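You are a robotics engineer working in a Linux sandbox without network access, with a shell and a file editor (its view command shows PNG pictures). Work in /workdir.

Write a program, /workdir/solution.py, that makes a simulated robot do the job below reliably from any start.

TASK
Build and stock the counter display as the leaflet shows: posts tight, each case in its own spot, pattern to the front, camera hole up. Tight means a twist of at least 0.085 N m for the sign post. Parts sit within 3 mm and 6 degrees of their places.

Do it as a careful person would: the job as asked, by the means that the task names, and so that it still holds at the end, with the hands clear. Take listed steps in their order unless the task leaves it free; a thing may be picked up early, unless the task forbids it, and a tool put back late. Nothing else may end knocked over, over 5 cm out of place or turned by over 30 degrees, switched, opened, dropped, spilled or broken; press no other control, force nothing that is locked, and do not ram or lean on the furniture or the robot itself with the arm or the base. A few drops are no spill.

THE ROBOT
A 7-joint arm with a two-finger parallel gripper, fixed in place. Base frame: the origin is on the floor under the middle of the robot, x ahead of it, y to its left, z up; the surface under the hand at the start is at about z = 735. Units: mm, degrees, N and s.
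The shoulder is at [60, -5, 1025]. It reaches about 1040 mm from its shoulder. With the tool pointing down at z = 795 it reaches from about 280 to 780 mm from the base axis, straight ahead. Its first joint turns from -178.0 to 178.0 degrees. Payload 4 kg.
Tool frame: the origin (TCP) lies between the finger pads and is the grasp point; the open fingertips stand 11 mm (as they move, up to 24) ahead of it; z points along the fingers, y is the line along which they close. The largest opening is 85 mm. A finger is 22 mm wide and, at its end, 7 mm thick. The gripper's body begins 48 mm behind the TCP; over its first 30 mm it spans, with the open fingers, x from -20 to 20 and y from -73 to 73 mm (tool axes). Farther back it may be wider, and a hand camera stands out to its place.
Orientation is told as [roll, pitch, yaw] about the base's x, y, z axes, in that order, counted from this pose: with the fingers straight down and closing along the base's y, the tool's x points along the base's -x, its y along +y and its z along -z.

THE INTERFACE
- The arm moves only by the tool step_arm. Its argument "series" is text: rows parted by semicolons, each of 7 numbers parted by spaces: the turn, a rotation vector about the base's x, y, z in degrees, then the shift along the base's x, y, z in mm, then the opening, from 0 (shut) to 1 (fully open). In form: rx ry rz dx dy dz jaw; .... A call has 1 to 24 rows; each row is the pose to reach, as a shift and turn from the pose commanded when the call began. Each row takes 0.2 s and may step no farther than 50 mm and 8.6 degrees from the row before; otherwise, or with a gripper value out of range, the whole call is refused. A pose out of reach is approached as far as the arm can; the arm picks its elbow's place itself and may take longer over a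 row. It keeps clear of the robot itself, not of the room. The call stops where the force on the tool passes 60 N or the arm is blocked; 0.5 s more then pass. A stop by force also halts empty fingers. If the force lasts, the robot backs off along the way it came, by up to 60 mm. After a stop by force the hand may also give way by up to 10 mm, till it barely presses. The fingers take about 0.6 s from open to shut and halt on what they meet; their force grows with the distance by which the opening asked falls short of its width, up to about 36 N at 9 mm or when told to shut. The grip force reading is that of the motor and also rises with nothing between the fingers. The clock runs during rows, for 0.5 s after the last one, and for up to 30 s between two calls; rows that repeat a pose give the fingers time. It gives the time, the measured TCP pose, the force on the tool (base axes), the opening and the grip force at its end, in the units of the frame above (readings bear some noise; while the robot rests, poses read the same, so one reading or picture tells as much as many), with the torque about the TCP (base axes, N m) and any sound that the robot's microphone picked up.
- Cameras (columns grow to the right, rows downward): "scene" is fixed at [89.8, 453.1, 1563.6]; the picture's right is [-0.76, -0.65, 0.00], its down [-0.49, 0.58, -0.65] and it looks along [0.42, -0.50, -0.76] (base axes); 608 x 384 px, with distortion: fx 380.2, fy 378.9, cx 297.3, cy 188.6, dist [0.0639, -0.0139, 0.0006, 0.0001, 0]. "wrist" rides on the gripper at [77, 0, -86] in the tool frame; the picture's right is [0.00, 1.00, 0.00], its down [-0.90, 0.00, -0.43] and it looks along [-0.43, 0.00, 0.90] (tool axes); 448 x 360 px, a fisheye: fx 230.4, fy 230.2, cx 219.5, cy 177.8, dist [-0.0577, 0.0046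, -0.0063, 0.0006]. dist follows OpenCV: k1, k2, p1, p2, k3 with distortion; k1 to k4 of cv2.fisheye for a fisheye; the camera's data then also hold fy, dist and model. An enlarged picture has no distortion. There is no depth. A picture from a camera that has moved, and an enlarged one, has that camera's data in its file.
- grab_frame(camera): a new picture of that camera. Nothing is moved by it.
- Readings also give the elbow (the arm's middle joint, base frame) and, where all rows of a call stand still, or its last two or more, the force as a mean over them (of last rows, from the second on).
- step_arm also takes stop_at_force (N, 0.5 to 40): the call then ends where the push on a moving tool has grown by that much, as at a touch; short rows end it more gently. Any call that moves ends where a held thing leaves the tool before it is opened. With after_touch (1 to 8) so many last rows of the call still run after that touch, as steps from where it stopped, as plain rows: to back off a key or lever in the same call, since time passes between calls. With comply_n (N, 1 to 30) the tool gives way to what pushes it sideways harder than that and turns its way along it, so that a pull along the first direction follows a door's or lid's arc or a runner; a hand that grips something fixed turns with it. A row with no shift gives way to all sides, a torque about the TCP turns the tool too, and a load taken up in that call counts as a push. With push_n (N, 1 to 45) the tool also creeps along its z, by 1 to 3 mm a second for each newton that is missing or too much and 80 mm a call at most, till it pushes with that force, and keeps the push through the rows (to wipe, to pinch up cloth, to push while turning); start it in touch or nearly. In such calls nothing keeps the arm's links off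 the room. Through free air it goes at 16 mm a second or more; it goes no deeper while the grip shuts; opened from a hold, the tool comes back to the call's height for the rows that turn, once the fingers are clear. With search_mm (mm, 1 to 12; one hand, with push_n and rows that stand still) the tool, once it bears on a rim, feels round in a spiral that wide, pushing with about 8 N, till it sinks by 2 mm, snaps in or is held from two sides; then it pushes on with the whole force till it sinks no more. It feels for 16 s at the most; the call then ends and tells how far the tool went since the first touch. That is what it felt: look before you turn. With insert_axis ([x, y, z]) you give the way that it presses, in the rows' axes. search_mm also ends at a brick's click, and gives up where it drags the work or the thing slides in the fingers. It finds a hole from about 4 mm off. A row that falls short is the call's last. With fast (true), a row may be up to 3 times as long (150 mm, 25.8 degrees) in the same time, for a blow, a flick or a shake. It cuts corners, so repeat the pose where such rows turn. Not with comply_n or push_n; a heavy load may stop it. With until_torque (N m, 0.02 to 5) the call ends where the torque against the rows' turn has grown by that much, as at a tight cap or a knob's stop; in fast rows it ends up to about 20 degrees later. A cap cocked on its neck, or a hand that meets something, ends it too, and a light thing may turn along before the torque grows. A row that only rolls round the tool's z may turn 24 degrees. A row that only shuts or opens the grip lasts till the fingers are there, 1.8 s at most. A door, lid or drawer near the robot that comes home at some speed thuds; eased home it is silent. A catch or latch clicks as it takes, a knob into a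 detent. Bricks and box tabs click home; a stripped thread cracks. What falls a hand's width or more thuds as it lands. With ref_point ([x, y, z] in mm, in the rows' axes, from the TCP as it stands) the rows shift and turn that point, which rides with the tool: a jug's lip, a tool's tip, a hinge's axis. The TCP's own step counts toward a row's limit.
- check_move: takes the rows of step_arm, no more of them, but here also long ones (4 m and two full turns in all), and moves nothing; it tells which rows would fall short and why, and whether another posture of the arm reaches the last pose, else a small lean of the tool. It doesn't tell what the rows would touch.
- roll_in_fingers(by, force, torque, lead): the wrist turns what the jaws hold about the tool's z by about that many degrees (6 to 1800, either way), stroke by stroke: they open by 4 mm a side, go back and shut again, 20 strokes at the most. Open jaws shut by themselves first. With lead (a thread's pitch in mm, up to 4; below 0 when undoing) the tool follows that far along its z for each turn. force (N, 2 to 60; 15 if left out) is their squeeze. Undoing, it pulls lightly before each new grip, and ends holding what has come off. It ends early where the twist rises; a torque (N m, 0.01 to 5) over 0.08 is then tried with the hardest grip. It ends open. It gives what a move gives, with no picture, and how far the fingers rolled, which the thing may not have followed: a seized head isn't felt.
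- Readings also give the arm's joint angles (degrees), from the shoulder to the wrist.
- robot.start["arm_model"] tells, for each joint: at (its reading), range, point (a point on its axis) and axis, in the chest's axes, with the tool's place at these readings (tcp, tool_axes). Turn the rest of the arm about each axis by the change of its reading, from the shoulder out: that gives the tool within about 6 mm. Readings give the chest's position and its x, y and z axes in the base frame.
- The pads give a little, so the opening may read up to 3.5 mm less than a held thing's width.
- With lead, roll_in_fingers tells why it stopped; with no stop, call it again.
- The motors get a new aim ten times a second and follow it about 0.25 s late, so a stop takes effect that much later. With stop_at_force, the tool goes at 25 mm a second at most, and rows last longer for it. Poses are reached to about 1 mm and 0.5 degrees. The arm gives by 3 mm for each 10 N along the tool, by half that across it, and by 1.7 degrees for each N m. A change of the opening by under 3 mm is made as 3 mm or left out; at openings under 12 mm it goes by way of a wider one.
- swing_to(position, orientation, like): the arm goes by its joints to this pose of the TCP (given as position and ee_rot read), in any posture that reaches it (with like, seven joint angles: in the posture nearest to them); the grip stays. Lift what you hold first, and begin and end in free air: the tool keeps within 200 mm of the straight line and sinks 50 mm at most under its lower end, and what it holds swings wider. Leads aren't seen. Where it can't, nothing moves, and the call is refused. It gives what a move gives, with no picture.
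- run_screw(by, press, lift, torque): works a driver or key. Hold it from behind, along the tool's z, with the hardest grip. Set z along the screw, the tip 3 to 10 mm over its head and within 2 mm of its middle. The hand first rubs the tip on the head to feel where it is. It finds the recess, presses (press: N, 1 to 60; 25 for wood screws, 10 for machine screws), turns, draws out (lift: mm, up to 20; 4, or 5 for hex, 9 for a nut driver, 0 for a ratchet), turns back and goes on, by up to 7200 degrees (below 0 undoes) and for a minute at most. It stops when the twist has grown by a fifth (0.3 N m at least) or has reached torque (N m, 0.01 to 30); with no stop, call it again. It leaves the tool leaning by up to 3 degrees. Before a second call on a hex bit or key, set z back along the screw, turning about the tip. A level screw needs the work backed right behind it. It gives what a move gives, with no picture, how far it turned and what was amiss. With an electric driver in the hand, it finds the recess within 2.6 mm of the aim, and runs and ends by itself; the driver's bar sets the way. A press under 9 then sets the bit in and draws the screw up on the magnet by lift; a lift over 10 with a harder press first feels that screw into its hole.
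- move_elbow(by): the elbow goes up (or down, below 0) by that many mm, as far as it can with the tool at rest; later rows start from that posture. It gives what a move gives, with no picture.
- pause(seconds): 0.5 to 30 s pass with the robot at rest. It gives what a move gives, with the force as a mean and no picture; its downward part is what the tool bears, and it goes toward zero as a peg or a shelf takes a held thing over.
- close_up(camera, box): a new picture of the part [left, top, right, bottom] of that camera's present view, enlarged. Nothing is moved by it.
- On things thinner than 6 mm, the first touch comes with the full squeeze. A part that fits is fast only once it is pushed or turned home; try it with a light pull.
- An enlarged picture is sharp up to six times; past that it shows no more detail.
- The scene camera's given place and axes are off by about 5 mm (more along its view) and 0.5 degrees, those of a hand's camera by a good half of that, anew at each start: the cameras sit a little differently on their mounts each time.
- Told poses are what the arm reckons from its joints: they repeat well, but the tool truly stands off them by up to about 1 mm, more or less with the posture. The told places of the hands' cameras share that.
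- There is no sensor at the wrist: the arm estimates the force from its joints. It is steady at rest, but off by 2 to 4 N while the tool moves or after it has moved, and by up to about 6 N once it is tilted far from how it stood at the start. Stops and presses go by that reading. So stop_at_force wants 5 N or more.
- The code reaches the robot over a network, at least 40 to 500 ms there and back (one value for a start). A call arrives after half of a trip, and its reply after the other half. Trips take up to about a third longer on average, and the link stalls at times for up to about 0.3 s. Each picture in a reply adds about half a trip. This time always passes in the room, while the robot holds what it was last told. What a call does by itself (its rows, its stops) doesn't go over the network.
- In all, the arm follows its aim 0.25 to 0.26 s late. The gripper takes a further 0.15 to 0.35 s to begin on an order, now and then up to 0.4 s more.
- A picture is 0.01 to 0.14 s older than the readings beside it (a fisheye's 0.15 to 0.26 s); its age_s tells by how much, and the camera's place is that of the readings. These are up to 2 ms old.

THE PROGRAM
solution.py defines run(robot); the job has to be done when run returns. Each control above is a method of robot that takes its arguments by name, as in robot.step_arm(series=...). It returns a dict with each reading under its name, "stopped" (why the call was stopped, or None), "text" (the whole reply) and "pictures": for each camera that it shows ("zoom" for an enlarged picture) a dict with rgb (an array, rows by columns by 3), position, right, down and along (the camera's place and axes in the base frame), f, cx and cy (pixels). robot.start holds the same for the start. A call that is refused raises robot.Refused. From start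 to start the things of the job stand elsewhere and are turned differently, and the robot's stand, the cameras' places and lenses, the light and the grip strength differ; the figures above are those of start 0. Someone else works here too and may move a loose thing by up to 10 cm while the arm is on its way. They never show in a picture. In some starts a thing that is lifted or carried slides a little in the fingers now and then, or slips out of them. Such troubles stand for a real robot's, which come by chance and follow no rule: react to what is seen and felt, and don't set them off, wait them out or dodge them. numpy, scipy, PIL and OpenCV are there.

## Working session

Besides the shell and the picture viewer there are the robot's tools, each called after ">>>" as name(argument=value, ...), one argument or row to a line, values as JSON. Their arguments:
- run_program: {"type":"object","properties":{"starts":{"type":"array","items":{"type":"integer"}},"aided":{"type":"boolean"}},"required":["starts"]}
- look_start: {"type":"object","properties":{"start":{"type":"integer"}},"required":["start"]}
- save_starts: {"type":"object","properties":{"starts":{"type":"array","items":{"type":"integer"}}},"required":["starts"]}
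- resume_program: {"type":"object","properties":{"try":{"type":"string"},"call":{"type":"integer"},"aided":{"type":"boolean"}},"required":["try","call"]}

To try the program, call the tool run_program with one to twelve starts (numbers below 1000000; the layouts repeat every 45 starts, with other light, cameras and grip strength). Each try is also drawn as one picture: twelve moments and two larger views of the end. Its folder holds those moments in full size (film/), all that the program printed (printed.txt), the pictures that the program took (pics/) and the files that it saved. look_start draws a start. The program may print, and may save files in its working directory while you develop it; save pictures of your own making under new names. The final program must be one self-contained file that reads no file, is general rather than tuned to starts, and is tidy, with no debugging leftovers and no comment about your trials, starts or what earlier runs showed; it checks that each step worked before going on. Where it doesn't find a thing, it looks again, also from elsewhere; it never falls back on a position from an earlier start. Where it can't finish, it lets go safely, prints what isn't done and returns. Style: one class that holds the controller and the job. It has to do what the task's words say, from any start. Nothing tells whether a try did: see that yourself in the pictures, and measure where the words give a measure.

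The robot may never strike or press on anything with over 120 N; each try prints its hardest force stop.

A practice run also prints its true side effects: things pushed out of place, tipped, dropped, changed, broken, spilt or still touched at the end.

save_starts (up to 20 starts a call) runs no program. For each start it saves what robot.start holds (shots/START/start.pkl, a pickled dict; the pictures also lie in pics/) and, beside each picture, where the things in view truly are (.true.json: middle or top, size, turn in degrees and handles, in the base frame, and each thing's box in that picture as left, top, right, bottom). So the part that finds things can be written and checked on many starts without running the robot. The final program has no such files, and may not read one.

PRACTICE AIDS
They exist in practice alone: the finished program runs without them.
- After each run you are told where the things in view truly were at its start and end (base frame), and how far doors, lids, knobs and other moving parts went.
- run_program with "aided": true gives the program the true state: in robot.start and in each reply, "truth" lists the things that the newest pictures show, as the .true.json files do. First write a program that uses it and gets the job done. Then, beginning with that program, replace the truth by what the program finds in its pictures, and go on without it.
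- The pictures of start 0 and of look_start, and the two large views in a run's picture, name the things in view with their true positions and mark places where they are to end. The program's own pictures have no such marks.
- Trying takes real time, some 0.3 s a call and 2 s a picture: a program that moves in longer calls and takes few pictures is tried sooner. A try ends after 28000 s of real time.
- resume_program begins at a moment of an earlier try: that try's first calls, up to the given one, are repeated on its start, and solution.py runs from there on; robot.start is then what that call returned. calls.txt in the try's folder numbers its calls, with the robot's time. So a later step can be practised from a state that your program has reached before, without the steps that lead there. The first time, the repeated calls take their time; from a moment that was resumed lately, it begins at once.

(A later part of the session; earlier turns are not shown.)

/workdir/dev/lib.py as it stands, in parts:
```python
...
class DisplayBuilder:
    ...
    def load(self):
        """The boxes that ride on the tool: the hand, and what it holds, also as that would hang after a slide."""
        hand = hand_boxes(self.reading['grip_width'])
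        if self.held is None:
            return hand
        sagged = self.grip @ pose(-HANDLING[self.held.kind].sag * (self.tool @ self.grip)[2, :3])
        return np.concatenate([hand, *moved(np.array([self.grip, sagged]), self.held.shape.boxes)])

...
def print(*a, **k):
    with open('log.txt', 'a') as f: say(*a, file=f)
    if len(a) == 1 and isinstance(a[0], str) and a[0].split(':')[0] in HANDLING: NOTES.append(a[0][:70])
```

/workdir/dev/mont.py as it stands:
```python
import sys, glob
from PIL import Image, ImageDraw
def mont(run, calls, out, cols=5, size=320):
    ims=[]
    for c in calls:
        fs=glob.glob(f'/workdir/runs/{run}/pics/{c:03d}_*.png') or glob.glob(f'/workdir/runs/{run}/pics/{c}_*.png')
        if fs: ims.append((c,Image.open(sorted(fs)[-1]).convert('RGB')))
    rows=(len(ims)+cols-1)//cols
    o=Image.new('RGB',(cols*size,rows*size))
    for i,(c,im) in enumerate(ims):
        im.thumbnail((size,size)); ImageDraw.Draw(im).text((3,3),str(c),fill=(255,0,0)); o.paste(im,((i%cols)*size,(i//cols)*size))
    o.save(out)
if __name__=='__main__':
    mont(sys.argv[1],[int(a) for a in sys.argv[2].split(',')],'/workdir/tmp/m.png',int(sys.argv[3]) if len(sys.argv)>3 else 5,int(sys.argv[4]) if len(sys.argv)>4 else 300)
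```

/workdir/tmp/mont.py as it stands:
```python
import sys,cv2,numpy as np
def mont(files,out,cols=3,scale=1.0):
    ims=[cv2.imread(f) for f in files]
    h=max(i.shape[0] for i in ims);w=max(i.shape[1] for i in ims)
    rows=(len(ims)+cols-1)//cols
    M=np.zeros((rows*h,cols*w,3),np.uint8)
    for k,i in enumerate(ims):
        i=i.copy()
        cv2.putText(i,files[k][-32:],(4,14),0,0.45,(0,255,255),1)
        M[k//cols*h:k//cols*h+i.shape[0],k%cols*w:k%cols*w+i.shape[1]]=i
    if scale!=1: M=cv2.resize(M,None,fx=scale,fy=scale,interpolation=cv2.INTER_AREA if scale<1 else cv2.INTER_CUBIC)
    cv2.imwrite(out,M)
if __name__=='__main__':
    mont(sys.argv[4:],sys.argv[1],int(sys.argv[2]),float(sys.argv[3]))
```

>>> run_program(
  starts=[117,118,119,120,121,122,123,124,125,126,127,128],
)

```text
start 117: the program ran to its end; ended at 2074 s after 983 calls; force stops 0; side effects: none; picture: runs/068_start117/film.png
truly, at the start (base frame, mm): display plinth middle [509.0, 375.0, 756.0], turned -45.0 degrees; white riser middle [540.0, 83.0, 774.0], turned 77.0 degrees; white riser middle [623.0, 60.0, 774.0], turned 86.0 degrees; display shelf middle [400.0, 265.0, 749.0], turned -45.0 degrees; header sign middle [767.0, 131.0, 782.0], turned 45.0 degrees; yellow price card middle [633.0, 159.0, 770.0], turned -45.0 degrees; red offer card middle [668.0, 194.0, 770.0], turned -45.0 degrees; purple case holder middle [197.0, 412.0, 754.0], turned 167.0 degrees; teal wave phone case middle [228.0, 624.0, 822.0], turned -45.0 degrees; purple case holder middle [255.0, 460.0, 754.0], turned -45.0 degrees; orange dotted phone case middle [122.0, 518.0, 822.0], turned -45.0 degrees; purple case holder middle [290.0, 495.0, 754.0], turned -45.0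 degrees; yellow star phone case middle [264.0, 660.0, 822.0], turned -45.0 degrees; purple case holder middle [325.0, 530.0, 754.0], turned -45.0 degrees; white heart phone case middle [158.0, 553.0, 822.0], turned -45.0 degrees; purple case holder middle [361.0, 566.0, 754.0], turned -45.0 degrees
truly, at the end (base frame, mm): display plinth middle [510.0, 376.0, 756.0], turned -45.0 degrees; white riser middle [423.0, 502.0, 792.0], turned 135.0 degrees; display shelf middle [529.0, 396.0, 827.0], turned 135.0 degrees; header sign middle [767.0, 131.0, 782.0], turned 45.0 degrees; yellow price card middle [408.0, 381.0, 772.0], turned -45.0 degrees; red offer card middle [514.0, 275.0, 772.0], turned -45.0 degrees; purple case holder middle [458.0, 467.0, 842.0], turned -45.0 degrees; teal wave phone case middle [457.0, 467.0, 912.0], turned -45.0 degrees; purple case holder middle [599.0, 325.0, 842.0], turned -45.0 degrees; orange dotted phone case middle [529.0, 396.0, 912.0], turned -45.0 degrees; purple case holder middle [418.0, 425.0, 772.0], turned 135.0 degrees; yellow star phone case middle [598.0, 325.0, 912.0], turned -45.0 degrees; purple case holder middle [488.0, 355.0, 772.0], turned -45.0 degrees; white heart phone case middle [418.0, 426.0, 842.0], turned -45.0 degrees; purple case holder middle [559.0, 284.0, 772.0], turned -46.0 degrees; blue flower phone case middle [488.0, 355.0, 842.0], turned -45.0 degrees
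post: the arm falls short
post: the arm falls short
post: the arm falls short
post: the arm falls short
post: the arm falls short
post: the arm falls short
post: the arm falls short
holder: the part was not seen from close by
Not done: step 2 (post), step 12 (sign)

start 118: the program ran to its end; ended at 1864 s after 813 calls; force stops 0; side effects: none; picture: runs/068_start118/film.png
truly, at the start (base frame, mm): display plinth middle [403.0, 339.0, 756.0], turned -45.0 degrees; white riser middle [532.0, 34.0, 774.0], turned 40.0 degrees; white riser middle [418.0, 37.0, 774.0], turned 22.0 degrees; display shelf middle [293.0, 230.0, 749.0], turned -45.0 degrees; header sign middle [661.0, 95.0, 782.0], turned 45.0 degrees; yellow price card middle [527.0, 124.0, 770.0], turned -45.0 degrees; red offer card middle [562.0, 159.0, 770.0], turned -45.0 degrees; purple case holder middle [113.0, 389.0, 754.0], turned -45.0 degrees; teal wave phone case middle [122.0, 589.0, 822.0], turned -45.0 degrees; purple case holder middle [148.0, 424.0, 754.0], turned -45.0 degrees; orange dotted phone case middle [16.0, 483.0, 822.0], turned -45.0 degrees; purple case holder middle [184.0, 460.0, 754.0], turned -45.0 degrees; yellow star phone case middle [158.0, 624.0, 822.0], turned -45.0 degrees; purple case holder middle [219.0, 495.0, 754.0], turned -45.0 degrees; white heart phone case middle [51.0, 518.0, 822.0], turned -45.0 degrees; purple case holder middle [492.0, 531.0, 748.0], turned -30.0 degrees
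truly, at the end (base frame, mm): display plinth middle [404.0, 342.0, 756.0], turned -44.0 degrees; white riser middle [317.0, 466.0, 792.0], turned 136.0 degrees; display shelf middle [424.0, 362.0, 827.0], turned 136.0 degrees; header sign middle [455.0, 392.0, 1019.0], turned -44.0 degrees; yellow price card middle [303.0, 346.0, 772.0], turned -44.0 degrees; red offer card middle [410.0, 240.0, 772.0], turned -44.0 degrees; purple case holder middle [495.0, 291.0, 842.0], turned 135.0 degrees; teal wave phone case middle [352.0, 432.0, 912.0], turned -44.0 degrees; purple case holder middle [454.0, 250.0, 772.0], turned 135.0 degrees; orange dotted phone case middle [423.0, 362.0, 912.0], turned -45.0 degrees; purple case holder middle [383.0, 320.0, 772.0], turned 135.0 degrees; yellow star phone case middle [495.0, 291.0, 912.0], turned -45.0 degrees; purple case holder middle [312.0, 390.0, 772.0], turned 136.0 degrees; white heart phone case middle [312.0, 390.0, 842.0], turned -44.0 degrees; purple case holder middle [424.0, 361.0, 842.0], turned 135.0 degrees; blue flower phone case middle [383.0, 320.0, 842.0], turned -45.0 degrees
holder: the fingers met something
The display is built and stocked.

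start 119: the program ran to its end; ended at 1866 s after 810 calls; force stops 0; side effects: none; picture: runs/068_start119/film.png
truly, at the start (base frame, mm): display plinth middle [475.0, 5.0, 756.0], turned -90.0 degrees; white riser middle [358.0, -200.0, 774.0], turned 165.0 degrees; white riser middle [280.0, -205.0, 774.0], turned -160.0 degrees; display shelf middle [320.0, 5.0, 749.0], turned -90.0 degrees; header sign middle [485.0, -350.0, 782.0], turned 0.0 degrees; yellow price card middle [410.0, -235.0, 770.0], turned -90.0 degrees; red offer card middle [460.0, -235.0, 770.0], turned -90.0 degrees; purple case holder middle [305.0, 245.0, 754.0], turned -90.0 degrees; teal wave phone case middle [453.0, 380.0, 822.0], turned -90.0 degrees; purple case holder middle [355.0, 245.0, 754.0], turned -90.0 degrees; orange dotted phone case middle [303.0, 380.0, 822.0], turned -90.0 degrees; purple case holder middle [405.0, 245.0, 754.0], turned -90.0 degrees; yellow star phone case middle [503.0, 380.0, 822.0], turned -90.0 degrees; purple case holder middle [455.0, 245.0, 754.0], turned -90.0 degrees; white heart phone case middle [353.0, 380.0, 822.0], turned -90.0 degrees; purple case holder middle [528.0, 230.0, 754.0], turned -59.0 degrees
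truly, at the end (base frame, mm): display plinth middle [477.0, 5.0, 756.0], turned -90.0 degrees; white riser middle [504.0, 156.0, 792.0], turned -90.0 degrees; display shelf middle [504.0, 5.0, 827.0], turned 90.0 degrees; header sign middle [548.0, 6.0, 1019.0], turned -90.0 degrees; yellow price card middle [407.0, 80.0, 772.0], turned -90.0 degrees; red offer card middle [409.0, -70.0, 772.0], turned -90.0 degrees; purple case holder middle [447.0, -95.0, 772.0], turned 90.0 degrees; teal wave phone case middle [503.0, 106.0, 912.0], turned -89.0 degrees; purple case holder middle [447.0, 5.0, 772.0], turned -89.0 degrees; orange dotted phone case middle [504.0, 6.0, 912.0], turned -89.0 degrees; purple case holder middle [446.0, 105.0, 772.0], turned 90.0 degrees; yellow star phone case middle [505.0, -95.0, 912.0], turned -90.0 degrees; purple case holder middle [505.0, -95.0, 842.0], turned -90.0 degrees; white heart phone case middle [446.0, 105.0, 842.0], turned -90.0 degrees; purple case holder middle [504.0, 6.0, 842.0], turned 91.0 degrees; blue flower phone case middle [446.0, 4.0, 842.0], turned -89.0 degrees
The display is built and stocked.

start 120: the program ran to its end; ended at 1945 s after 833 calls; force stops 0; side effects: none; picture: runs/068_start120/film.png
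truly, at the start (base frame, mm): display plinth middle [475.0, -145.0, 756.0], turned -90.0 degrees; white riser middle [333.0, -470.0, 774.0], turned -156.0 degrees; white riser middle [272.0, -304.0, 774.0], turned -6.0 degrees; display shelf middle [320.0, -145.0, 749.0], turned -90.0 degrees; header sign middle [485.0, -500.0, 782.0], turned 0.0 degrees; yellow price card middle [410.0, -385.0, 770.0], turned -90.0 degrees; red offer card middle [460.0, -385.0, 770.0], turned -90.0 degrees; purple case holder middle [292.0, 81.0, 754.0], turned -33.0 degrees; teal wave phone case middle [453.0, 230.0, 822.0], turned -90.0 degrees; purple case holder middle [270.0, -60.0, 754.0], turned -92.0 degrees; orange dotted phone case middle [303.0, 230.0, 822.0], turned -90.0 degrees; purple case holder middle [405.0, 95.0, 754.0], turned -90.0 degrees; yellow star phone case middle [503.0, 230.0, 822.0], turned -90.0 degrees; purple case holder middle [494.0, 114.0, 754.0], turned 136.0 degrees; white heart phone case middle [353.0, 230.0, 822.0], turned -90.0 degrees; purple case holder middle [599.0, -107.0, 754.0], turned 89.0 degrees
truly, at the end (base frame, mm): display plinth middle [479.0, -145.0, 756.0], turned -90.0 degrees; white riser middle [507.0, -295.0, 792.0], turned 90.0 degrees; display shelf middle [507.0, -145.0, 827.0], turned 90.0 degrees; header sign middle [550.0, -145.0, 1019.0], turned -90.0 degrees; yellow price card middle [411.0, -70.0, 772.0], turned -90.0 degrees; red offer card middle [410.0, -220.0, 772.0], turned -90.0 degrees; purple case holder middle [449.0, -145.0, 772.0], turned -90.0 degrees; teal wave phone case middle [507.0, -44.0, 912.0], turned -90.0 degrees; purple case holder middle [507.0, -244.0, 842.0], turned -90.0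 degrees; orange dotted phone case middle [507.0, -145.0, 912.0], turned -90.0 degrees; purple case holder middle [449.0, -44.0, 772.0], turned -90.0 degrees; yellow star phone case middle [507.0, -244.0, 912.0], turned -90.0 degrees; purple case holder middle [507.0, -44.0, 842.0], turned -90.0 degrees; white heart phone case middle [449.0, -45.0, 842.0], turned -90.0 degrees; purple case holder middle [449.0, -245.0, 772.0], turned 89.0 degrees; blue flower phone case middle [449.0, -144.0, 842.0], turned -90.0 degrees
holder: the fingers did not close on the part
The display is built and stocked.

start 121: the program ran to its end; ended at 1890 s after 802 calls; force stops 0; side effects: none; picture: runs/068_start121/film.png
truly, at the start (base frame, mm): display plinth middle [368.0, 375.0, 756.0], turned -45.0 degrees; white riser middle [445.0, 30.0, 774.0], turned -144.0 degrees; white riser middle [400.0, 115.0, 774.0], turned 154.0 degrees; display shelf middle [258.0, 265.0, 749.0], turned -45.0 degrees; header sign middle [626.0, 131.0, 782.0], turned 45.0 degrees; yellow price card middle [491.0, 159.0, 770.0], turned -45.0 degrees; red offer card middle [527.0, 194.0, 770.0], turned -45.0 degrees; purple case holder middle [78.0, 424.0, 754.0], turned -45.0 degrees; teal wave phone case middle [87.0, 624.0, 822.0], turned -45.0 degrees; purple case holder middle [113.0, 460.0, 754.0], turned -45.0 degrees; orange dotted phone case middle [-19.0, 518.0, 822.0], turned -45.0 degrees; purple case holder middle [148.0, 495.0, 754.0], turned -45.0 degrees; yellow star phone case middle [122.0, 660.0, 822.0], turned -45.0 degrees; purple case holder middle [184.0, 530.0, 754.0], turned -45.0 degrees; white heart phone case middle [16.0, 553.0,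 822.0], turned -45.0 degrees; purple case holder middle [333.0, 672.0, 748.0], turned 177.0 degrees
truly, at the end (base frame, mm): display plinth middle [368.0, 376.0, 756.0], turned -45.0 degrees; white riser middle [281.0, 501.0, 792.0], turned -45.0 degrees; display shelf middle [387.0, 396.0, 827.0], turned 135.0 degrees; header sign middle [418.0, 427.0, 1019.0], turned -45.0 degrees; yellow price card middle [266.0, 379.0, 772.0], turned -45.0 degrees; red offer card middle [373.0, 274.0, 772.0], turned -45.0 degrees; purple case holder middle [418.0, 284.0, 772.0], turned -45.0 degrees; teal wave phone case middle [315.0, 465.0, 912.0], turned -44.0 degrees; purple case holder middle [347.0, 354.0, 772.0], turned 135.0 degrees; orange dotted phone case middle [387.0, 395.0, 912.0], turned -45.0 degrees; purple case holder middle [276.0, 425.0, 772.0], turned -44.0 degrees; yellow star phone case middle [459.0, 326.0, 912.0], turned -45.0 degrees; purple case holder middle [459.0, 325.0, 842.0], turned -45.0 degrees; white heart phone case middle [276.0, 425.0, 842.0], turned -44.0 degrees; purple case holder middle [387.0, 396.0, 842.0], turned -45.0 degrees; blue flower phone case middle [347.0, 355.0, 842.0], turned -45.0 degrees
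The display is built and stocked.

start 122: the program ran to its end; ended at 1715 s after 790 calls; force stops 0; side effects: none; picture: runs/068_start122/film.png
truly, at the start (base frame, mm): display plinth middle [360.0, 393.0, 756.0], turned -46.0 degrees; white riser middle [486.0, 43.0, 774.0], turned -86.0 degrees; white riser middle [392.0, 157.0, 774.0], turned 108.0 degrees; display shelf middle [250.0, 285.0, 749.0], turned -46.0 degrees; header sign middle [616.0, 147.0, 782.0], turned 44.0 degrees; yellow price card middle [482.0, 177.0, 770.0], turned -46.0 degrees; red offer card middle [518.0, 212.0, 770.0], turned -46.0 degrees; purple case holder middle [71.0, 445.0, 754.0], turned -46.0 degrees; teal wave phone case middle [82.0, 645.0, 822.0], turned -46.0 degrees; purple case holder middle [106.0, 480.0, 754.0], turned -46.0 degrees; orange dotted phone case middle [-25.0, 540.0, 822.0], turned -46.0 degrees; purple case holder middle [142.0, 515.0, 754.0], turned -46.0 degrees; yellow star phone case middle [117.0, 680.0, 822.0], turned -46.0 degrees; purple case holder middle [178.0, 550.0, 754.0], turned -46.0 degrees; white heart phone case middle [10.0, 575.0, 822.0], turned -46.0 degrees; purple case holder middle [417.0, 546.0, 752.0], turned -122.0 degrees
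truly, at the end (base frame, mm): display plinth middle [362.0, 395.0, 756.0], turned -45.0 degrees; white riser middle [276.0, 521.0, 792.0], turned -45.0 degrees; display shelf middle [381.0, 415.0, 827.0], turned 135.0 degrees; header sign middle [413.0, 445.0, 1019.0], turned -45.0 degrees; yellow price card middle [262.0, 399.0, 772.0], turned -45.0 degrees; red offer card middle [367.0, 294.0, 772.0], turned -45.0 degrees; purple case holder middle [412.0, 303.0, 772.0], turned 134.0 degrees; teal wave phone case middle [311.0, 486.0, 912.0], turned -45.0 degrees; purple case holder middle [341.0, 373.0, 772.0], turned -45.0 degrees; orange dotted phone case middle [381.0, 415.0, 912.0], turned -45.0 degrees; purple case holder middle [270.0, 445.0, 772.0], turned -45.0 degrees; yellow star phone case middle [452.0, 344.0, 912.0], turned -46.0 degrees; purple case holder middle [452.0, 344.0, 842.0], turned -46.0 degrees; white heart phone case middle [270.0, 444.0, 842.0], turned -45.0 degrees; purple case holder middle [381.0, 415.0, 842.0], turned 135.0 degrees; blue flower phone case middle [341.0, 373.0, 842.0], turned -45.0 degrees
The display is built and stocked.

start 123: the program ran to its end; ended at 1862 s after 850 calls; force stops 0; side effects: none; picture: runs/068_start123/film.png
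truly, at the start (base frame, mm): display plinth middle [475.0, -145.0, 756.0], turned -90.0 degrees; white riser middle [304.0, -377.0, 774.0], turned -51.0 degrees; white riser middle [270.0, -117.0, 774.0], turned -175.0 degrees; display shelf middle [320.0, -145.0, 749.0], turned -90.0 degrees; header sign middle [485.0, -500.0, 782.0], turned 0.0 degrees; yellow price card middle [410.0, -385.0, 770.0], turned -90.0 degrees; red offer card middle [460.0, -385.0, 770.0], turned -90.0 degrees; purple case holder middle [305.0, 95.0, 754.0], turned -90.0 degrees; teal wave phone case middle [453.0, 230.0, 822.0], turned -90.0 degrees; purple case holder middle [355.0, 95.0, 754.0], turned -90.0 degrees; orange dotted phone case middle [303.0, 230.0, 822.0], turned -90.0 degrees; purple case holder middle [405.0, 95.0, 754.0], turned -90.0 degrees; yellow star phone case middle [503.0, 230.0, 822.0], turned -90.0 degrees; purple case holder middle [455.0, 95.0, 754.0], turned -90.0 degrees; white heart phone case middle [353.0, 230.0, 822.0], turned -90.0 degrees; purple case holder middle [663.0, 14.0, 748.0], turned -123.0 degrees
truly, at the end (base frame, mm): display plinth middle [477.0, -145.0, 756.0], turned -90.0 degrees; white riser middle [505.0, -295.0, 792.0], turned 90.0 degrees; white riser middle [505.0, 5.0, 792.0], turned -90.0 degrees; display shelf middle [504.0, -145.0, 827.0], turned -90.0 degrees; header sign middle [548.0, -145.0, 1019.0], turned -90.0 degrees; yellow price card middle [409.0, -71.0, 772.0], turned -90.0 degrees; red offer card middle [409.0, -220.0, 772.0], turned -90.0 degrees; purple case holder middle [447.0, -245.0, 772.0], turned 89.0 degrees; teal wave phone case middle [505.0, -45.0, 912.0], turned -90.0 degrees;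 purple case holder middle [447.0, -145.0, 772.0], turned 90.0 degrees; orange dotted phone case middle [505.0, -145.0, 912.0], turned -90.0 degrees; purple case holder middle [447.0, -45.0, 772.0], turned 90.0 degrees; yellow star phone case middle [504.0, -245.0, 912.0], turned -90.0 degrees; purple case holder middle [504.0, -245.0, 842.0], turned -90.0 degrees; white heart phone case middle [447.0, -45.0, 842.0], turned -90.0 degrees; purple case holder middle [505.0, -145.0, 842.0], turned 90.0 degrees
The display is built and stocked.

start 124: the program ran to its end; ended at 2303 s after 977 calls; force stops 0; side effects: none; picture: runs/068_start124/film.png
truly, at the start (base frame, mm): display plinth middle [332.0, 410.0, 756.0], turned -45.0 degrees; white riser middle [343.0, 129.0, 774.0], turned 162.0 degrees; white riser middle [390.0, 95.0, 774.0], turned -75.0 degrees; display shelf middle [223.0, 301.0, 749.0], turned -45.0 degrees; header sign middle [590.0, 166.0, 782.0], turned 45.0 degrees; yellow price card middle [456.0, 194.0, 770.0], turned -45.0 degrees; red offer card middle [491.0, 230.0, 770.0], turned -45.0 degrees; purple case holder middle [42.0, 460.0, 754.0], turned -45.0 degrees; teal wave phone case middle [51.0, 660.0, 822.0], turned -45.0 degrees; purple case holder middle [73.0, 510.0, 754.0], turned 140.0 degrees; orange dotted phone case middle [-55.0, 553.0, 822.0], turned -45.0 degrees; purple case holder middle [113.0, 530.0, 754.0], turned -45.0 degrees; yellow star phone case middle [87.0, 695.0, 822.0], turned -45.0 degrees; purple case holder middle [148.0, 566.0, 754.0], turned -45.0 degrees; white heart phone case middle [-19.0, 589.0, 822.0], turned -45.0 degrees; purple case holder middle [416.0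, 522.0, 751.0], turned -46.0 degrees
truly, at the end (base frame, mm): display plinth middle [334.0, 411.0, 756.0], turned -45.0 degrees; white riser middle [246.0, 537.0, 792.0], turned 135.0 degrees; display shelf middle [354.0, 431.0, 827.0], turned 135.0 degrees; header sign middle [384.0, 462.0, 1019.0], turned -45.0 degrees; yellow price card middle [233.0, 415.0, 772.0], turned -44.0 degrees; red offer card middle [339.0, 310.0, 772.0], turned -45.0 degrees; purple case holder middle [425.0, 361.0, 842.0], turned -45.0 degrees; teal wave phone case middle [283.0, 502.0, 912.0], turned -45.0 degrees; purple case holder middle [312.0, 390.0, 772.0], turned 135.0 degrees; orange dotted phone case middle [353.0, 431.0, 912.0], turned -44.0 degrees; purple case holder middle [384.0, 320.0, 772.0], turned 135.0 degrees; yellow star phone case middle [425.0, 361.0, 912.0], turned -45.0 degrees; purple case holder middle [241.0, 460.0, 772.0], turned -44.0 degrees; white heart phone case middle [241.0, 459.0, 842.0], turned -44.0 degrees; purple case holder middle [283.0, 502.0, 842.0], turned 135.0 degrees; blue flower phone case middle [312.0, 390.0, 842.0], turned -45.0 degrees
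holder: the part was not seen from close by
holder: the part cannot be fitted as it is held
holder: the part slipped out
The display is built and stocked.

start 125: the program ran to its end; ended at 1987 s after 856 calls; force stops 0; side effects: none; picture: runs/068_start125/film.png
truly, at the start (base frame, mm): display plinth middle [435.0, -116.0, 756.0], turned -90.0 degrees; white riser middle [236.0, -352.0, 774.0], turned 157.0 degrees; white riser middle [243.0, -453.0, 774.0], turned 56.0 degrees; display shelf middle [246.0, -141.0, 749.0], turned 93.0 degrees; header sign middle [444.0, -471.0, 782.0], turned 0.0 degrees; yellow price card middle [369.0, -356.0, 770.0], turned -90.0 degrees; red offer card middle [419.0, -356.0, 770.0], turned -90.0 degrees; purple case holder middle [265.0, 124.0, 754.0], turned -90.0 degrees; teal wave phone case middle [413.0, 259.0, 822.0], turned -90.0 degrees; purple case holder middle [313.0, 108.0, 754.0], turned -96.0 degrees; orange dotted phone case middle [263.0, 259.0, 822.0], turned -90.0 degrees; purple case holder middle [365.0, 124.0, 754.0], turned -90.0 degrees; yellow star phone case middle [463.0, 259.0, 822.0], turned -90.0 degrees; purple case holder middle [415.0, 124.0, 754.0], turned -90.0 degrees; white heart phone case middle [313.0, 259.0, 822.0], turned -90.0 degrees; purple case holder middle [499.0, 110.0, 754.0], turned 110.0 degrees
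truly, at the end (base frame, mm): display plinth middle [436.0, -116.0, 756.0], turned -90.0 degrees; white riser middle [466.0, 35.0, 792.0], turned -90.0 degrees; white riser middle [464.0, -266.0, 792.0], turned 90.0 degrees; display shelf middle [465.0, -116.0, 827.0], turned -90.0 degrees; header sign middle [508.0, -116.0, 1019.0], turned -90.0 degrees; yellow price card middle [368.0, -41.0, 772.0], turned -90.0 degrees; red offer card middle [367.0, -191.0, 772.0], turned -90.0 degrees; purple case holder middle [406.0, -115.0, 772.0], turned 89.0 degrees; teal wave phone case middle [466.0, -16.0, 912.0], turned -90.0 degrees; purple case holder middle [406.0, -216.0, 772.0], turned -91.0 degrees; orange dotted phone case middle [465.0, -115.0, 912.0], turned -90.0 degrees; purple case holder middle [407.0, -16.0, 772.0], turned -90.0 degrees; yellow star phone case middle [465.0, -216.0, 912.0], turned -90.0 degrees; purple case holder middle [465.0, -216.0, 842.0], turned -90.0 degrees; white heart phone case middle [407.0, -16.0, 842.0], turned -90.0 degrees; purple case holder middle [465.0, -115.0, 842.0], turned -90.0 degrees
The display is built and stocked.

start 126: the program ran to its end; ended at 1739 s after 792 calls; force stops 0; side effects: none; picture: runs/068_start126/film.png
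truly, at the start (base frame, mm): display plinth middle [395.0, 358.0, 756.0], turned -45.0 degrees; white riser middle [449.0, 5.0, 774.0], turned 53.0 degrees; white riser middle [520.0, 46.0, 774.0], turned -169.0 degrees; display shelf middle [286.0, 249.0, 749.0], turned -45.0 degrees; header sign middle [654.0, 114.0, 782.0], turned 45.0 degrees; yellow price card middle [519.0, 143.0, 770.0], turned -45.0 degrees; red offer card middle [555.0, 178.0, 770.0], turned -45.0 degrees; purple case holder middle [105.0, 408.0, 754.0], turned -45.0 degrees; teal wave phone case middle [114.0, 607.0, 822.0], turned -45.0 degrees; purple case holder middle [141.0, 443.0, 754.0], turned -45.0 degrees; orange dotted phone case middle [8.0, 501.0, 822.0], turned -45.0 degrees; purple case holder middle [176.0, 478.0, 754.0], turned -45.0 degrees; yellow star phone case middle [150.0, 643.0, 822.0], turned -45.0 degrees; purple case holder middle [226.0, 581.0, 754.0], turned -136.0 degrees; white heart phone case middle [44.0, 537.0, 822.0], turned -45.0 degrees; purple case holder middle [453.0, 507.0, 751.0], turned 154.0 degrees
truly, at the end (base frame, mm): display plinth middle [396.0, 361.0, 756.0], turned -44.0 degrees; white riser middle [308.0, 485.0, 792.0], turned -44.0 degrees; display shelf middle [416.0, 381.0, 827.0], turned 136.0 degrees; header sign middle [446.0, 412.0, 1019.0], turned -44.0 degrees; yellow price card middle [295.0, 364.0, 772.0], turned -44.0 degrees; red offer card middle [402.0, 259.0, 772.0], turned -44.0 degrees; purple case holder middle [303.0, 409.0, 772.0], turned 136.0 degrees; teal wave phone case middle [344.0, 451.0, 912.0], turned -44.0 degrees; purple case holder middle [489.0, 311.0, 842.0], turned -44.0 degrees; orange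 dotted phone case middle [416.0, 380.0, 912.0], turned -44.0 degrees; purple case holder middle [416.0, 381.0, 842.0], turned -44.0 degrees; yellow star phone case middle [489.0, 312.0, 912.0], turned -44.0 degrees; purple case holder middle [447.0, 269.0, 772.0], turned 135.0 degrees; white heart phone case middle [303.0, 409.0, 842.0], turned -44.0 degrees; purple case holder middle [344.0, 451.0, 842.0], turned -44.0 degrees; blue flower phone case middle [376.0, 339.0, 842.0], turned -44.0 degrees
The display is built and stocked.

start 127: the program ran to its end; ended at 1972 s after 847 calls; force stops 0; side effects: none; picture: runs/068_start127/film.png
truly, at the start (base frame, mm): display plinth middle [475.0, -45.0, 756.0], turned -90.0 degrees; white riser middle [333.0, -347.0, 774.0], turned -178.0 degrees; white riser middle [346.0, -425.0, 774.0], turned 171.0 degrees; display shelf middle [320.0, -45.0, 749.0], turned -90.0 degrees; header sign middle [485.0, -400.0, 782.0], turned 0.0 degrees; yellow price card middle [410.0, -285.0, 770.0], turned -90.0 degrees; red offer card middle [460.0, -285.0, 770.0], turned -90.0 degrees; purple case holder middle [305.0, 195.0, 754.0], turned -90.0 degrees; teal wave phone case middle [453.0, 330.0, 822.0], turned -90.0 degrees; purple case holder middle [355.0, 195.0, 754.0], turned -90.0 degrees; orange dotted phone case middle [303.0, 330.0, 822.0], turned -90.0 degrees; purple case holder middle [405.0, 195.0, 754.0], turned -90.0 degrees; yellow star phone case middle [503.0, 330.0, 822.0], turned -90.0 degrees; purple case holder middle [490.0, 236.0, 754.0], turned 175.0 degrees; white heart phone case middle [353.0, 330.0, 822.0], turned -90.0 degrees; purple case holder middle [671.0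, 134.0, 748.0], turned 112.0 degrees
truly, at the end (base frame, mm): display plinth middle [478.0, -45.0, 756.0], turned -89.0 degrees; white riser middle [504.0, 106.0, 792.0], turned -89.0 degrees; display shelf middle [507.0, -44.0, 827.0], turned 91.0 degrees; header sign middle [550.0, -44.0, 1019.0], turned -89.0 degrees; yellow price card middle [408.0, 30.0, 772.0], turned -89.0 degrees; red offer card middle [411.0, -121.0, 772.0], turned -89.0 degrees; purple case holder middle [448.0, -45.0, 772.0], turned -89.0 degrees; teal wave phone case middle [506.0, 55.0, 912.0], turned -89.0 degrees; purple case holder middle [447.0, 55.0, 772.0], turned 91.0 degrees; orange dotted phone case middle [506.0, -44.0, 912.0], turned -89.0 degrees; purple case holder middle [508.0, -145.0, 842.0], turned -89.0 degrees; yellow star phone case middle [509.0, -145.0, 912.0], turned -89.0 degrees; purple case holder middle [450.0, -145.0, 772.0], turned -90.0 degrees; white heart phone case middle [447.0, 55.0, 842.0], turned -89.0 degrees; purple case holder middle [505.0, 56.0, 842.0], turned -89.0 degrees; blue flower phone case middle [448.0, -45.0, 842.0], turned -89.0 degrees
The display is built and stocked.

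start 128: the program ran to its end; ended at 2106 s after 851 calls; force stops 0; side effects: none; picture: runs/068_start128/film.png
truly, at the start (base frame, mm): display plinth middle [403.0, 339.0, 756.0], turned -45.0 degrees; white riser middle [476.0, 73.0, 774.0], turned 44.0 degrees; white riser middle [532.0, 30.0, 774.0], turned -131.0 degrees; display shelf middle [293.0, 230.0, 749.0], turned -45.0 degrees; header sign middle [661.0, 95.0, 782.0], turned 45.0 degrees; yellow price card middle [527.0, 124.0, 770.0], turned -45.0 degrees; red offer card middle [562.0, 159.0, 770.0], turned -45.0 degrees; purple case holder middle [113.0, 389.0, 754.0], turned -45.0 degrees; teal wave phone case middle [122.0, 589.0, 822.0], turned -45.0 degrees; purple case holder middle [148.0, 424.0, 754.0], turned -45.0 degrees; orange dotted phone case middle [16.0, 483.0, 822.0], turned -45.0 degrees; purple case holder middle [184.0, 460.0, 754.0], turned -45.0 degrees; yellow star phone case middle [158.0, 624.0, 822.0], turned -45.0 degrees; purple case holder middle [219.0, 495.0, 754.0], turned -45.0 degrees; white heart phone case middle [51.0, 518.0, 822.0], turned -45.0 degrees; purple case holder middle [470.0, 591.0, 748.0], turned -78.0 degrees
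truly, at the end (base frame, mm): display plinth middle [421.0, 347.0, 756.0], turned -52.0 degrees; display shelf middle [443.0, 364.0, 827.0], turned 129.0 degrees; header sign middle [477.0, 392.0, 1019.0], turned -52.0 degrees; yellow price card middle [321.0, 363.0, 772.0], turned -52.0 degrees; red offer card middle [415.0, 246.0, 772.0], turned -52.0 degrees; purple case holder middle [443.0, 364.0, 842.0], turned 129.0 degrees; teal wave phone case middle [382.0, 442.0, 912.0], turned -51.0 degrees; purple case holder middle [398.0, 329.0, 772.0], turned 128.0 degrees; orange dotted phone case middle [443.0, 363.0, 912.0], turned -51.0 degrees; purple case holder middle [336.0, 406.0, 772.0], turned -51.0 degrees; yellow star phone case middle [507.0, 285.0, 912.0], turned -51.0 degrees; purple case holder middle [506.0, 286.0, 842.0], turned -52.0 degrees; white heart phone case middle [335.0, 407.0, 842.0], turned -51.0 degrees; purple case holder middle [381.0, 442.0, 842.0], turned 128.0 degrees; blue flower phone case middle [397.0, 329.0, 842.0], turned -52.0 degrees; purple case holder middle [460.0, 250.0, 772.0], turned -52.0 degrees
post: the post did not get tight
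The display is built and stocked.
```

```bash
cd /workdir; head -3 runs/068_start117/calls.txt | cut -c1-260; grep -n "roll_in\|swing_to\|move_elbow" runs/068_start117/calls.txt | cut -c1-220 | head -90
```

```text
1 1.6 s step_arm
2 9.8 s swing_to
3 11.1 s step_arm
2:2 9.8 s swing_to
13:13 36.1 s move_elbow
55:55 184.8 s roll_in_fingers
56:56 255.9 s roll_in_fingers
129:129 383.6 s move_elbow
132:132 386.4 s move_elbow
135:135 389.2 s move_elbow
141:141 403.7 s swing_to
148:148 424.9 s move_elbow
151:151 427.7 s move_elbow
154:154 430.5 s move_elbow
160:160 452.6 s swing_to
167:167 473.0 s move_elbow
170:170 475.8 s move_elbow
173:173 478.7 s move_elbow
179:179 503.5 s swing_to
186:186 524.2 s move_elbow
189:189 527.0 s move_elbow
192:192 529.8 s move_elbow
198:198 554.9 s swing_to
205:205 576.5 s move_elbow
208:208 579.4 s move_elbow
211:211 582.2 s move_elbow
217:217 599.1 s swing_to
224:224 619.9 s move_elbow
227:227 622.7 s move_elbow
230:230 625.5 s move_elbow
236:236 647.6 s swing_to
243:243 669.1 s move_elbow
246:246 671.9 s move_elbow
249:249 674.7 s move_elbow
255:255 699.8 s swing_to
325:325 827.6 s move_elbow
339:339 856.5 s move_elbow
449:449 1047.5 s move_elbow
469:469 1087.6 s move_elbow
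566:566 1289.0 s move_elbow
569:569 1300.3 s move_elbow
863:863 1855.5 s move_elbow
878:878 1895.4 s move_elbow
898:898 1929.7 s move_elbow
901:901 1941.8 s move_elbow
```

```bash
cd /workdir; grep -n "roll_in" runs/068_start128/calls.txt | cut -c1-420; ls runs | grep -E "start(27|72)$"
```

```text
60:60 199.5 s roll_in_fingers
61:61 261.5 s roll_in_fingers
62:62 321.4 s roll_in_fingers
92:92 430.1 s roll_in_fingers
93:93 491.9 s roll_in_fingers
94:94 534.0 s roll_in_fingers
109:109 610.7 s roll_in_fingers
052_start27
053_start27
054_start72
```

```bash
cd /workdir; sed -n 57,142p runs/068_start117/calls.txt | awk '{printf "%s:%s ", $1,$4}'; echo; ls runs/068_start117/pics | grep png | awk -F_ '$1>55 && $1<145' | tr '\n' ' '; python - <<'E'
import json,glob,os,numpy as np
for f in sorted(glob.glob('/workdir/runs/068_start117/pics/*.json'), key=lambda f:int(os.path.basename(f).split('_')[0])):
    n=int(os.path.basename(f).split('_')[0])
    if 55<n<170 and 'scene' not in f:
        j=json.load(open(f)); print(os.path.basename(f), np.round(j['position']), np.round(j['along'],2), np.round(j['right'],2))
E
grep -n "post" runs/053_start27/log.txt | cut -c1-330 | head -40
```

```text
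57:step_arm 58:step_arm 59:step_arm 60:grab_frame 61:close_up 62:step_arm 63:step_arm 64:grab_frame 65:close_up 66:step_arm 67:step_arm 68:step_arm 69:step_arm 70:step_arm 71:step_arm 72:step_arm 73:step_arm 74:step_arm 75:step_arm 76:close_up 77:grab_frame 78:step_arm 79:close_up 80:grab_frame 81:step_arm 82:step_arm 83:step_arm 84:step_arm 85:step_arm 86:step_arm 87:close_up 88:grab_frame 89:step_arm 90:close_up 91:grab_frame 92:step_arm 93:step_arm 94:step_arm 95:step_arm 96:step_arm 97:step_arm 98:step_arm 99:step_arm 100:step_arm 101:step_arm 102:close_up 103:grab_frame 104:step_arm 105:close_up 106:grab_frame 107:step_arm 108:step_arm 109:step_arm 110:step_arm 111:step_arm 112:step_arm 113:step_arm 114:close_up 115:grab_frame 116:step_arm 117:close_up 118:grab_frame 119:step_arm 120:step_arm 121:step_arm 122:step_arm 123:step_arm 124:step_arm 125:step_arm 126:step_arm 127:step_arm 128:step_arm 129:move_elbow 130:step_arm 131:step_arm 132:move_elbow 133:step_arm 134:step_arm 135:move_elbow 136:step_arm 137:step_arm 138:step_arm 139:step_arm 140:step_arm 141:swing_to 142:step_arm 
056_zoom.png 057_wrist.png 059_zoom.png 060_wrist.png 080_wrist.png 081_zoom.png 085_wrist.png 086_zoom.png 098_zoom.png 099_wrist.png 101_zoom.png 102_wrist.png 110_zoom.png 111_wrist.png 113_zoom.png 114_wrist.png 126_zoom.png 127_wrist.png 130_zoom.png 131_wrist.png 139_zoom.png 140_wrist.png 143_zoom.png 144_wrist.png 056_zoom.json [ 512.  535. 1129.] [-0.06 -0.22 -0.97] [ 0.96 -0.26  0.  ]
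057_wrist.json [ 512.  536. 1129.] [-0.06 -0.22 -0.97] [ 0.97 -0.26  0.  ]
059_zoom.json [ 512.  534. 1101.] [-0.06 -0.22 -0.97] [ 0.97 -0.26  0.  ]
060_wrist.json [ 512.  534. 1101.] [-0.06 -0.22 -0.97] [ 0.97 -0.26  0.  ]
080_wrist.json [ 558.  437. 1116.] [-0.33  0.28 -0.9 ] [-0.64 -0.77 -0.01]
081_zoom.json [ 558.  437. 1116.] [-0.33  0.28 -0.9 ] [-0.64 -0.77 -0.01]
085_wrist.json [ 763.  234. 1174.] [-0.12 -0.03 -0.99] [ 0.26 -0.96 -0.  ]
086_zoom.json [ 763.  234. 1174.] [-0.12 -0.03 -0.99] [ 0.26 -0.96 -0.  ]
098_zoom.json [ 640.  400. 1133.] [-0.07 -0.11 -0.99] [ 0.87 -0.5  -0.  ]
099_wrist.json [ 640.  400. 1133.] [-0.07 -0.11 -0.99] [ 0.87 -0.5  -0.  ]
101_zoom.json [ 640.  400. 1106.] [-0.07 -0.11 -0.99] [ 0.86 -0.5  -0.  ]
102_wrist.json [ 640.  400. 1106.] [-0.07 -0.11 -0.99] [ 0.86 -0.5  -0.  ]
110_zoom.json [ 638.  400. 1133.] [-0.07 -0.11 -0.99] [ 0.87 -0.5  -0.  ]
111_wrist.json [ 638.  400. 1133.] [-0.07 -0.11 -0.99] [ 0.87 -0.5  -0.  ]
113_zoom.json [ 639.  400. 1107.] [-0.07 -0.11 -0.99] [ 0.86 -0.5  -0.  ]
114_wrist.json [ 639.  400. 1107.] [-0.07 -0.11 -0.99] [ 0.86 -0.5  -0.  ]
126_zoom.json [ 640.  400. 1133.] [-0.07 -0.11 -0.99] [ 0.86 -0.5  -0.  ]
127_wrist.json [ 640.  400. 1133.] [-0.07 -0.11 -0.99] [ 0.86 -0.5  -0.  ]
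130_zoom.json [ 640.  401. 1107.] [-0.07 -0.11 -0.99] [ 0.86 -0.5  -0.  ]
131_wrist.json [ 640.  401. 1107.] [-0.07 -0.11 -0.99] [ 0.86 -0.5  -0.  ]
139_zoom.json [ 639.  400. 1133.] [-0.06 -0.11 -0.99] [ 0.86 -0.5   0.  ]
140_wrist.json [ 639.  400. 1133.] [-0.06 -0.11 -0.99] [ 0.86 -0.5   0.  ]
143_zoom.json [ 638.  398. 1108.] [-0.06 -0.1  -0.99] [ 0.86 -0.5  -0.  ]
144_wrist.json [ 638.  398. 1108.] [-0.06 -0.1  -0.99] [ 0.86 -0.5  -0.  ]
92:=== step 0 post None install
94:   [29] fit#90 post 0.91 d=[ 0.04 -1.66 -0.01  0.09  0.01 -0.  ] -> [709.78 271.37 755.51   0.09  -0.02 -44.95]
95:  take post None hold [  -2.55   -4.41  225.24   10.39   -6.   -120.  ] cost 3.5  tool [ 704.66  269.77  980.74    3.19  -11.64 -164.96] j (array([23.46, 49.67,  0.  , 42.83,  0.  , 75.55, -8.67]), np.float64(0.0))
98:   [38] fit#91 post 0.93 d=[ 0.03  0.3  -0.07  0.03  0.01  0.04] -> [499.43 484.37 801.58   0.01  -0.17  15.02]
100:  lined up post end [ 0.   0.   0.4  0.   0.  60. ] grip [  -2.91   -4.43  225.33   10.4    -6.04 -119.96] [43.0, 41.4, -4.1, 50.9, -3.1, 77.2, 29.7]
101:   [41] fit#93 post 0.91 d=[ 0.16  0.07 -0.23 -0.02 -0.01 -0.  ] -> [499.12 484.5  775.33   0.03  -0.1   15.04]
110:   [58] fit#96 post 0.89 d=[-1.95 -0.47  0.24  0.01 -0.03 -0.  ] -> [498.22 486.4  757.62  -0.01  -0.03 -45.05]
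111:  inspected post [0. 0. 0. 0. 0. 0.] on plinth [-85.  71.   0.   0.   0.   0.]
113:=== step 1 post None install
115:   [62] fit#98 post 0.85 d=[-0.14 -1.15 -0.15  0.18  0.06  0.  ] -> [752.57 229.66 755.29   0.19  -0.01 -44.9 ]
116:  take post None hold [  -3.78   -6.55  225.69   15.59   -9.   -120.  ] cost 4.3  tool [ 744.95  227.02  980.96    4.85  -17.46 -164.93] j (array([18.76, 48.02,  0.  , 47.66,  0.  , 66.22, -3.97]), np.float64(0.0))
119:   [72] fit#99 post 0.95 d=[-0.96  0.47 -0.09 -0.   -0.05  0.08] -> [619.44 364.35 801.64  -0.05   0.17  -0.15]
121:  lined up post end [ 0.   0.   0.4  0.   0.  45. ] grip [  -3.69   -5.45  226.14   15.61   -9.01 -119.92] [22.1, 40.2, -14.3, 55.5, 0.8, 69.3, 27.9]
122:   [75] fit#101 post 0.96 d=[ 0.1   0.04 -0.21  0.02 -0.    0.01] -> [620.14 365.43 775.3   -0.1   -0.32  -0.21]
127:   [82] fit#103 post 0.97 d=[-0.25 -0.09  0.8  -0.01 -0.07 -0.02] -> [618.46 365.93 800.09   0.23  -0.2    0.19]
129:  lined up post end [ 0.   0.   0.4  0.   0.  45. ] grip [  -3.67   -5.51  226.75   15.67   -9.06 -119.92] [21.8, 39.5, -14.6, 57.1, 0.7, 67.9, 28.2]
130:   [85] fit#105 post 0.97 d=[ 0.01 -0.02 -0.13  0.   -0.07 -0.  ] -> [617.64 364.93 776.05  -0.27   0.08  -0.21]
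135:   [93] fit#107 post 0.65 d=[ 0.22 -0.06  0.07 -0.05  0.   -0.02] -> [619.65 366.83 801.01   0.09  -0.3    0.47]
136:   [93] fit#108 post 0.96 d=[ 0.15 -0.11 -0.14 -0.05 -0.46 -0.02] -> [618.64 365.19 801.15  -0.31  -0.07   0.46]
138:  lined up post end [ 0.   0.   0.4  0.   0.  45. ] grip [  -3.62   -5.69  226.43   16.16   -9.28 -119.93] [21.9, 39.7, -14.7, 56.6, 0.9, 68.2, 28.4]
139:   [96] fit#110 post 0.92 d=[ 0.33 -0.04 -0.3   0.02  0.    0.  ] -> [619.7  364.27 775.72  -0.39  -0.    -0.03]
144:   [107] fit#112 post 0.93 d=[-0.42  0.08  0.47  0.01 -0.06  0.02] -> [618.28 366.   800.88   0.01   0.01   0.21]
146:  lined up post end [ 0.   0.   0.4  0.   0.  45. ] grip [  -3.64   -5.65  226.62   16.2    -9.33 -119.91] [21.6, 39.6, -14.9, 57.0, 0.7, 67.8, 28.4]
147:   [110] fit#114 post 0.97 d=[ 0.17  0.04 -0.12 -0.   -0.04  0.01] -> [618.2  365.3  775.24  -0.11   0.08   0.21]
155:   [129] fit#117 post 0.87 d=[-1.92  0.01  0.21  0.   -0.02  0.  ] -> [619.9  368.32 757.22  -0.01  -0.03 -44.49]
156:  inspected post [ 0.  0.  0.  0. -0. -0.] on plinth [85. 71. -0.  0. -0. -0.]
166:   [149] fit#122 post+ 0.76 d=[-1.26  0.58  0.    0.   -0.    0.  ] -> [498.92 487.04 757.15  -0.    -0.01 -44.45]
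```

View /workdir/runs/068_start117/film.png

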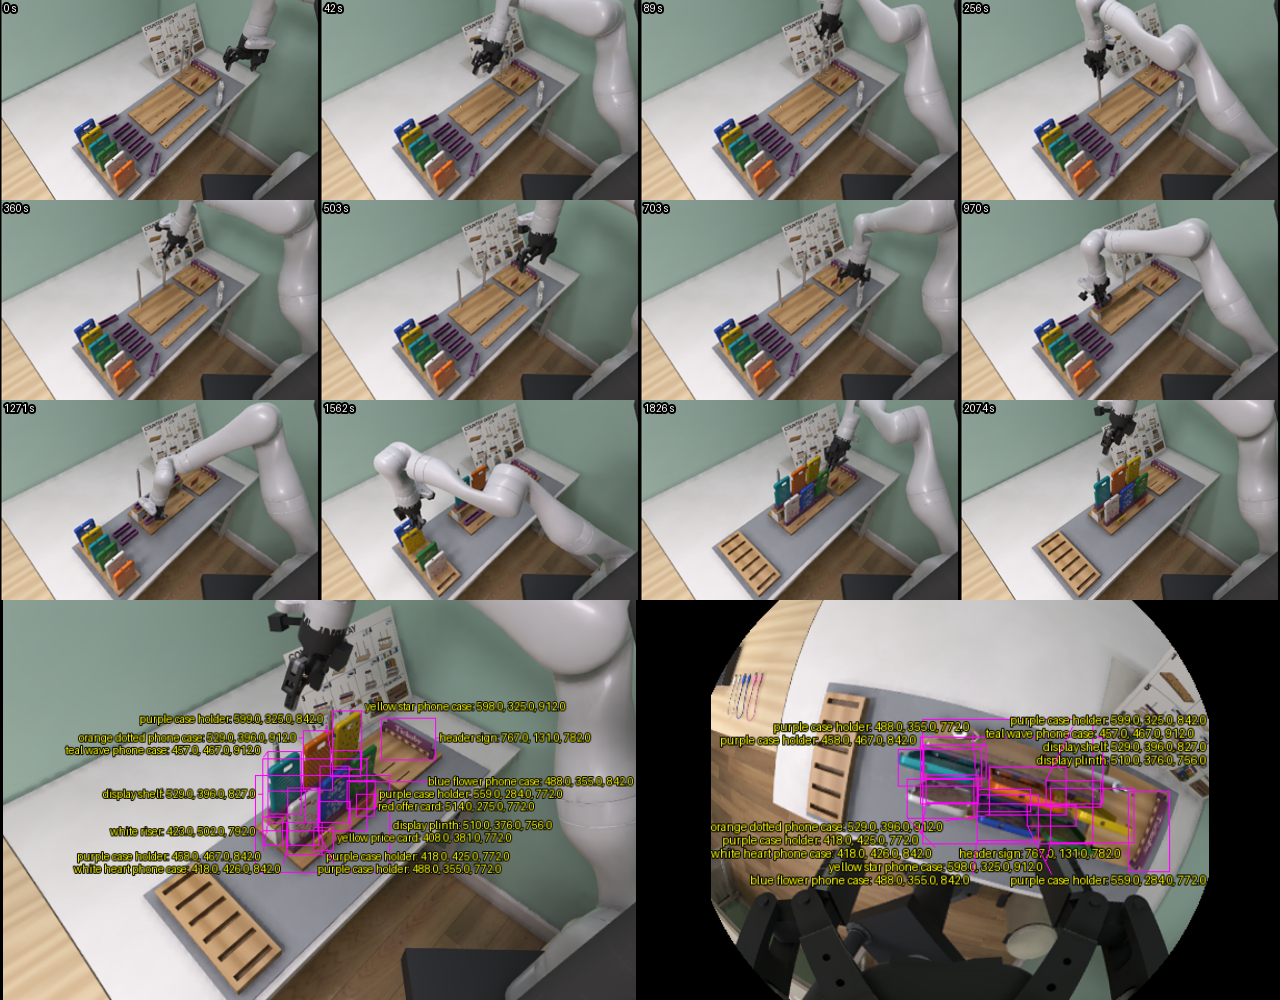

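```bash
cd /workdir; sed -n 58,116p runs/068_start128/calls.txt | awk '{printf "%s:%s(%s) ", $1,$4,$2}'; echo; python - <<'E'
import json,glob,os,numpy as np
L=[]
for f in sorted(glob.glob('/workdir/runs/068_start128/pics/*.json'), key=lambda f:int(os.path.basename(f).split('_')[0])):
    n=int(os.path.basename(f).split('_')[0])
    if 55<n<260 and 'wrist' in f:
        j=json.load(open(f)); print(os.path.basename(f), np.round(j['position'])); L.append(n)
os.system('python dev/mont.py 068_start128 %s 5 300' % ','.join(map(str,L[:10])))
E
```

```text
58:step_arm(144.4) 59:step_arm(146.7) 60:roll_in_fingers(199.5) 61:roll_in_fingers(261.5) 62:roll_in_fingers(321.4) 63:step_arm(324.1) 64:step_arm(326.1) 65:step_arm(328.0) 66:grab_frame(328.2) 67:close_up(328.6) 68:step_arm(334.9) 69:grab_frame(335.1) 70:close_up(335.5) 71:step_arm(338.8) 72:step_arm(340.6) 73:step_arm(342.2) 74:step_arm(344.5) 75:step_arm(346.9) 76:step_arm(350.9) 77:step_arm(352.4) 78:step_arm(356.5) 79:step_arm(359.8) 80:close_up(360.0) 81:grab_frame(360.4) 82:step_arm(362.6) 83:close_up(362.9) 84:grab_frame(363.3) 85:step_arm(364.9) 86:step_arm(367.2) 87:step_arm(370.5) 88:step_arm(371.8) 89:step_arm(373.3) 90:step_arm(375.6) 91:step_arm(378.1) 92:roll_in_fingers(430.1) 93:roll_in_fingers(491.9) 94:roll_in_fingers(534.0) 95:step_arm(535.6) 96:step_arm(538.3) 97:step_arm(540.3) 98:step_arm(542.2) 99:step_arm(544.4) 100:grab_frame(544.5) 101:step_arm(547.2) 102:close_up(547.5) 103:step_arm(551.5) 104:close_up(551.8) 105:step_arm(564.6) 106:step_arm(566.3) 107:step_arm(569.0) 108:step_arm(571.4) 109:roll_in_fingers(610.7) 110:step_arm(613.4) 111:step_arm(615.3) 112:step_arm(617.4) 113:grab_frame(617.6) 114:close_up(618.0) 115:step_arm(621.5) 116:close_up(621.7) 
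067_wrist.json [ 393.  525. 1112.]
071_wrist.json [ 392.  526. 1085.]
090_wrist.json [ 373.  524. 1117.]
093_wrist.json [ 668.  266. 1158.]
107_wrist.json [ 535.  405. 1111.]
110_wrist.json [ 536.  405. 1085.]
129_wrist.json [ 468.  306. 1172.]
144_wrist.json [ 550.  253. 1120.]
149_wrist.json [529.  16. 967.]
163_wrist.json [409. 530. 946.]
166_wrist.json [410. 530. 921.]
181_wrist.json [409. 531. 957.]
187_wrist.json [589. -22. 967.]
203_wrist.json [597. 293. 948.]
206_wrist.json [596. 294. 925.]
217_wrist.json [596. 294. 952.]
220_wrist.json [596. 294. 930.]
229_wrist.json [596. 295. 967.]
237_wrist.json [253. 270. 922.]
254_wrist.json [483. 314. 973.]
257_wrist.json [485. 312. 946.]
```

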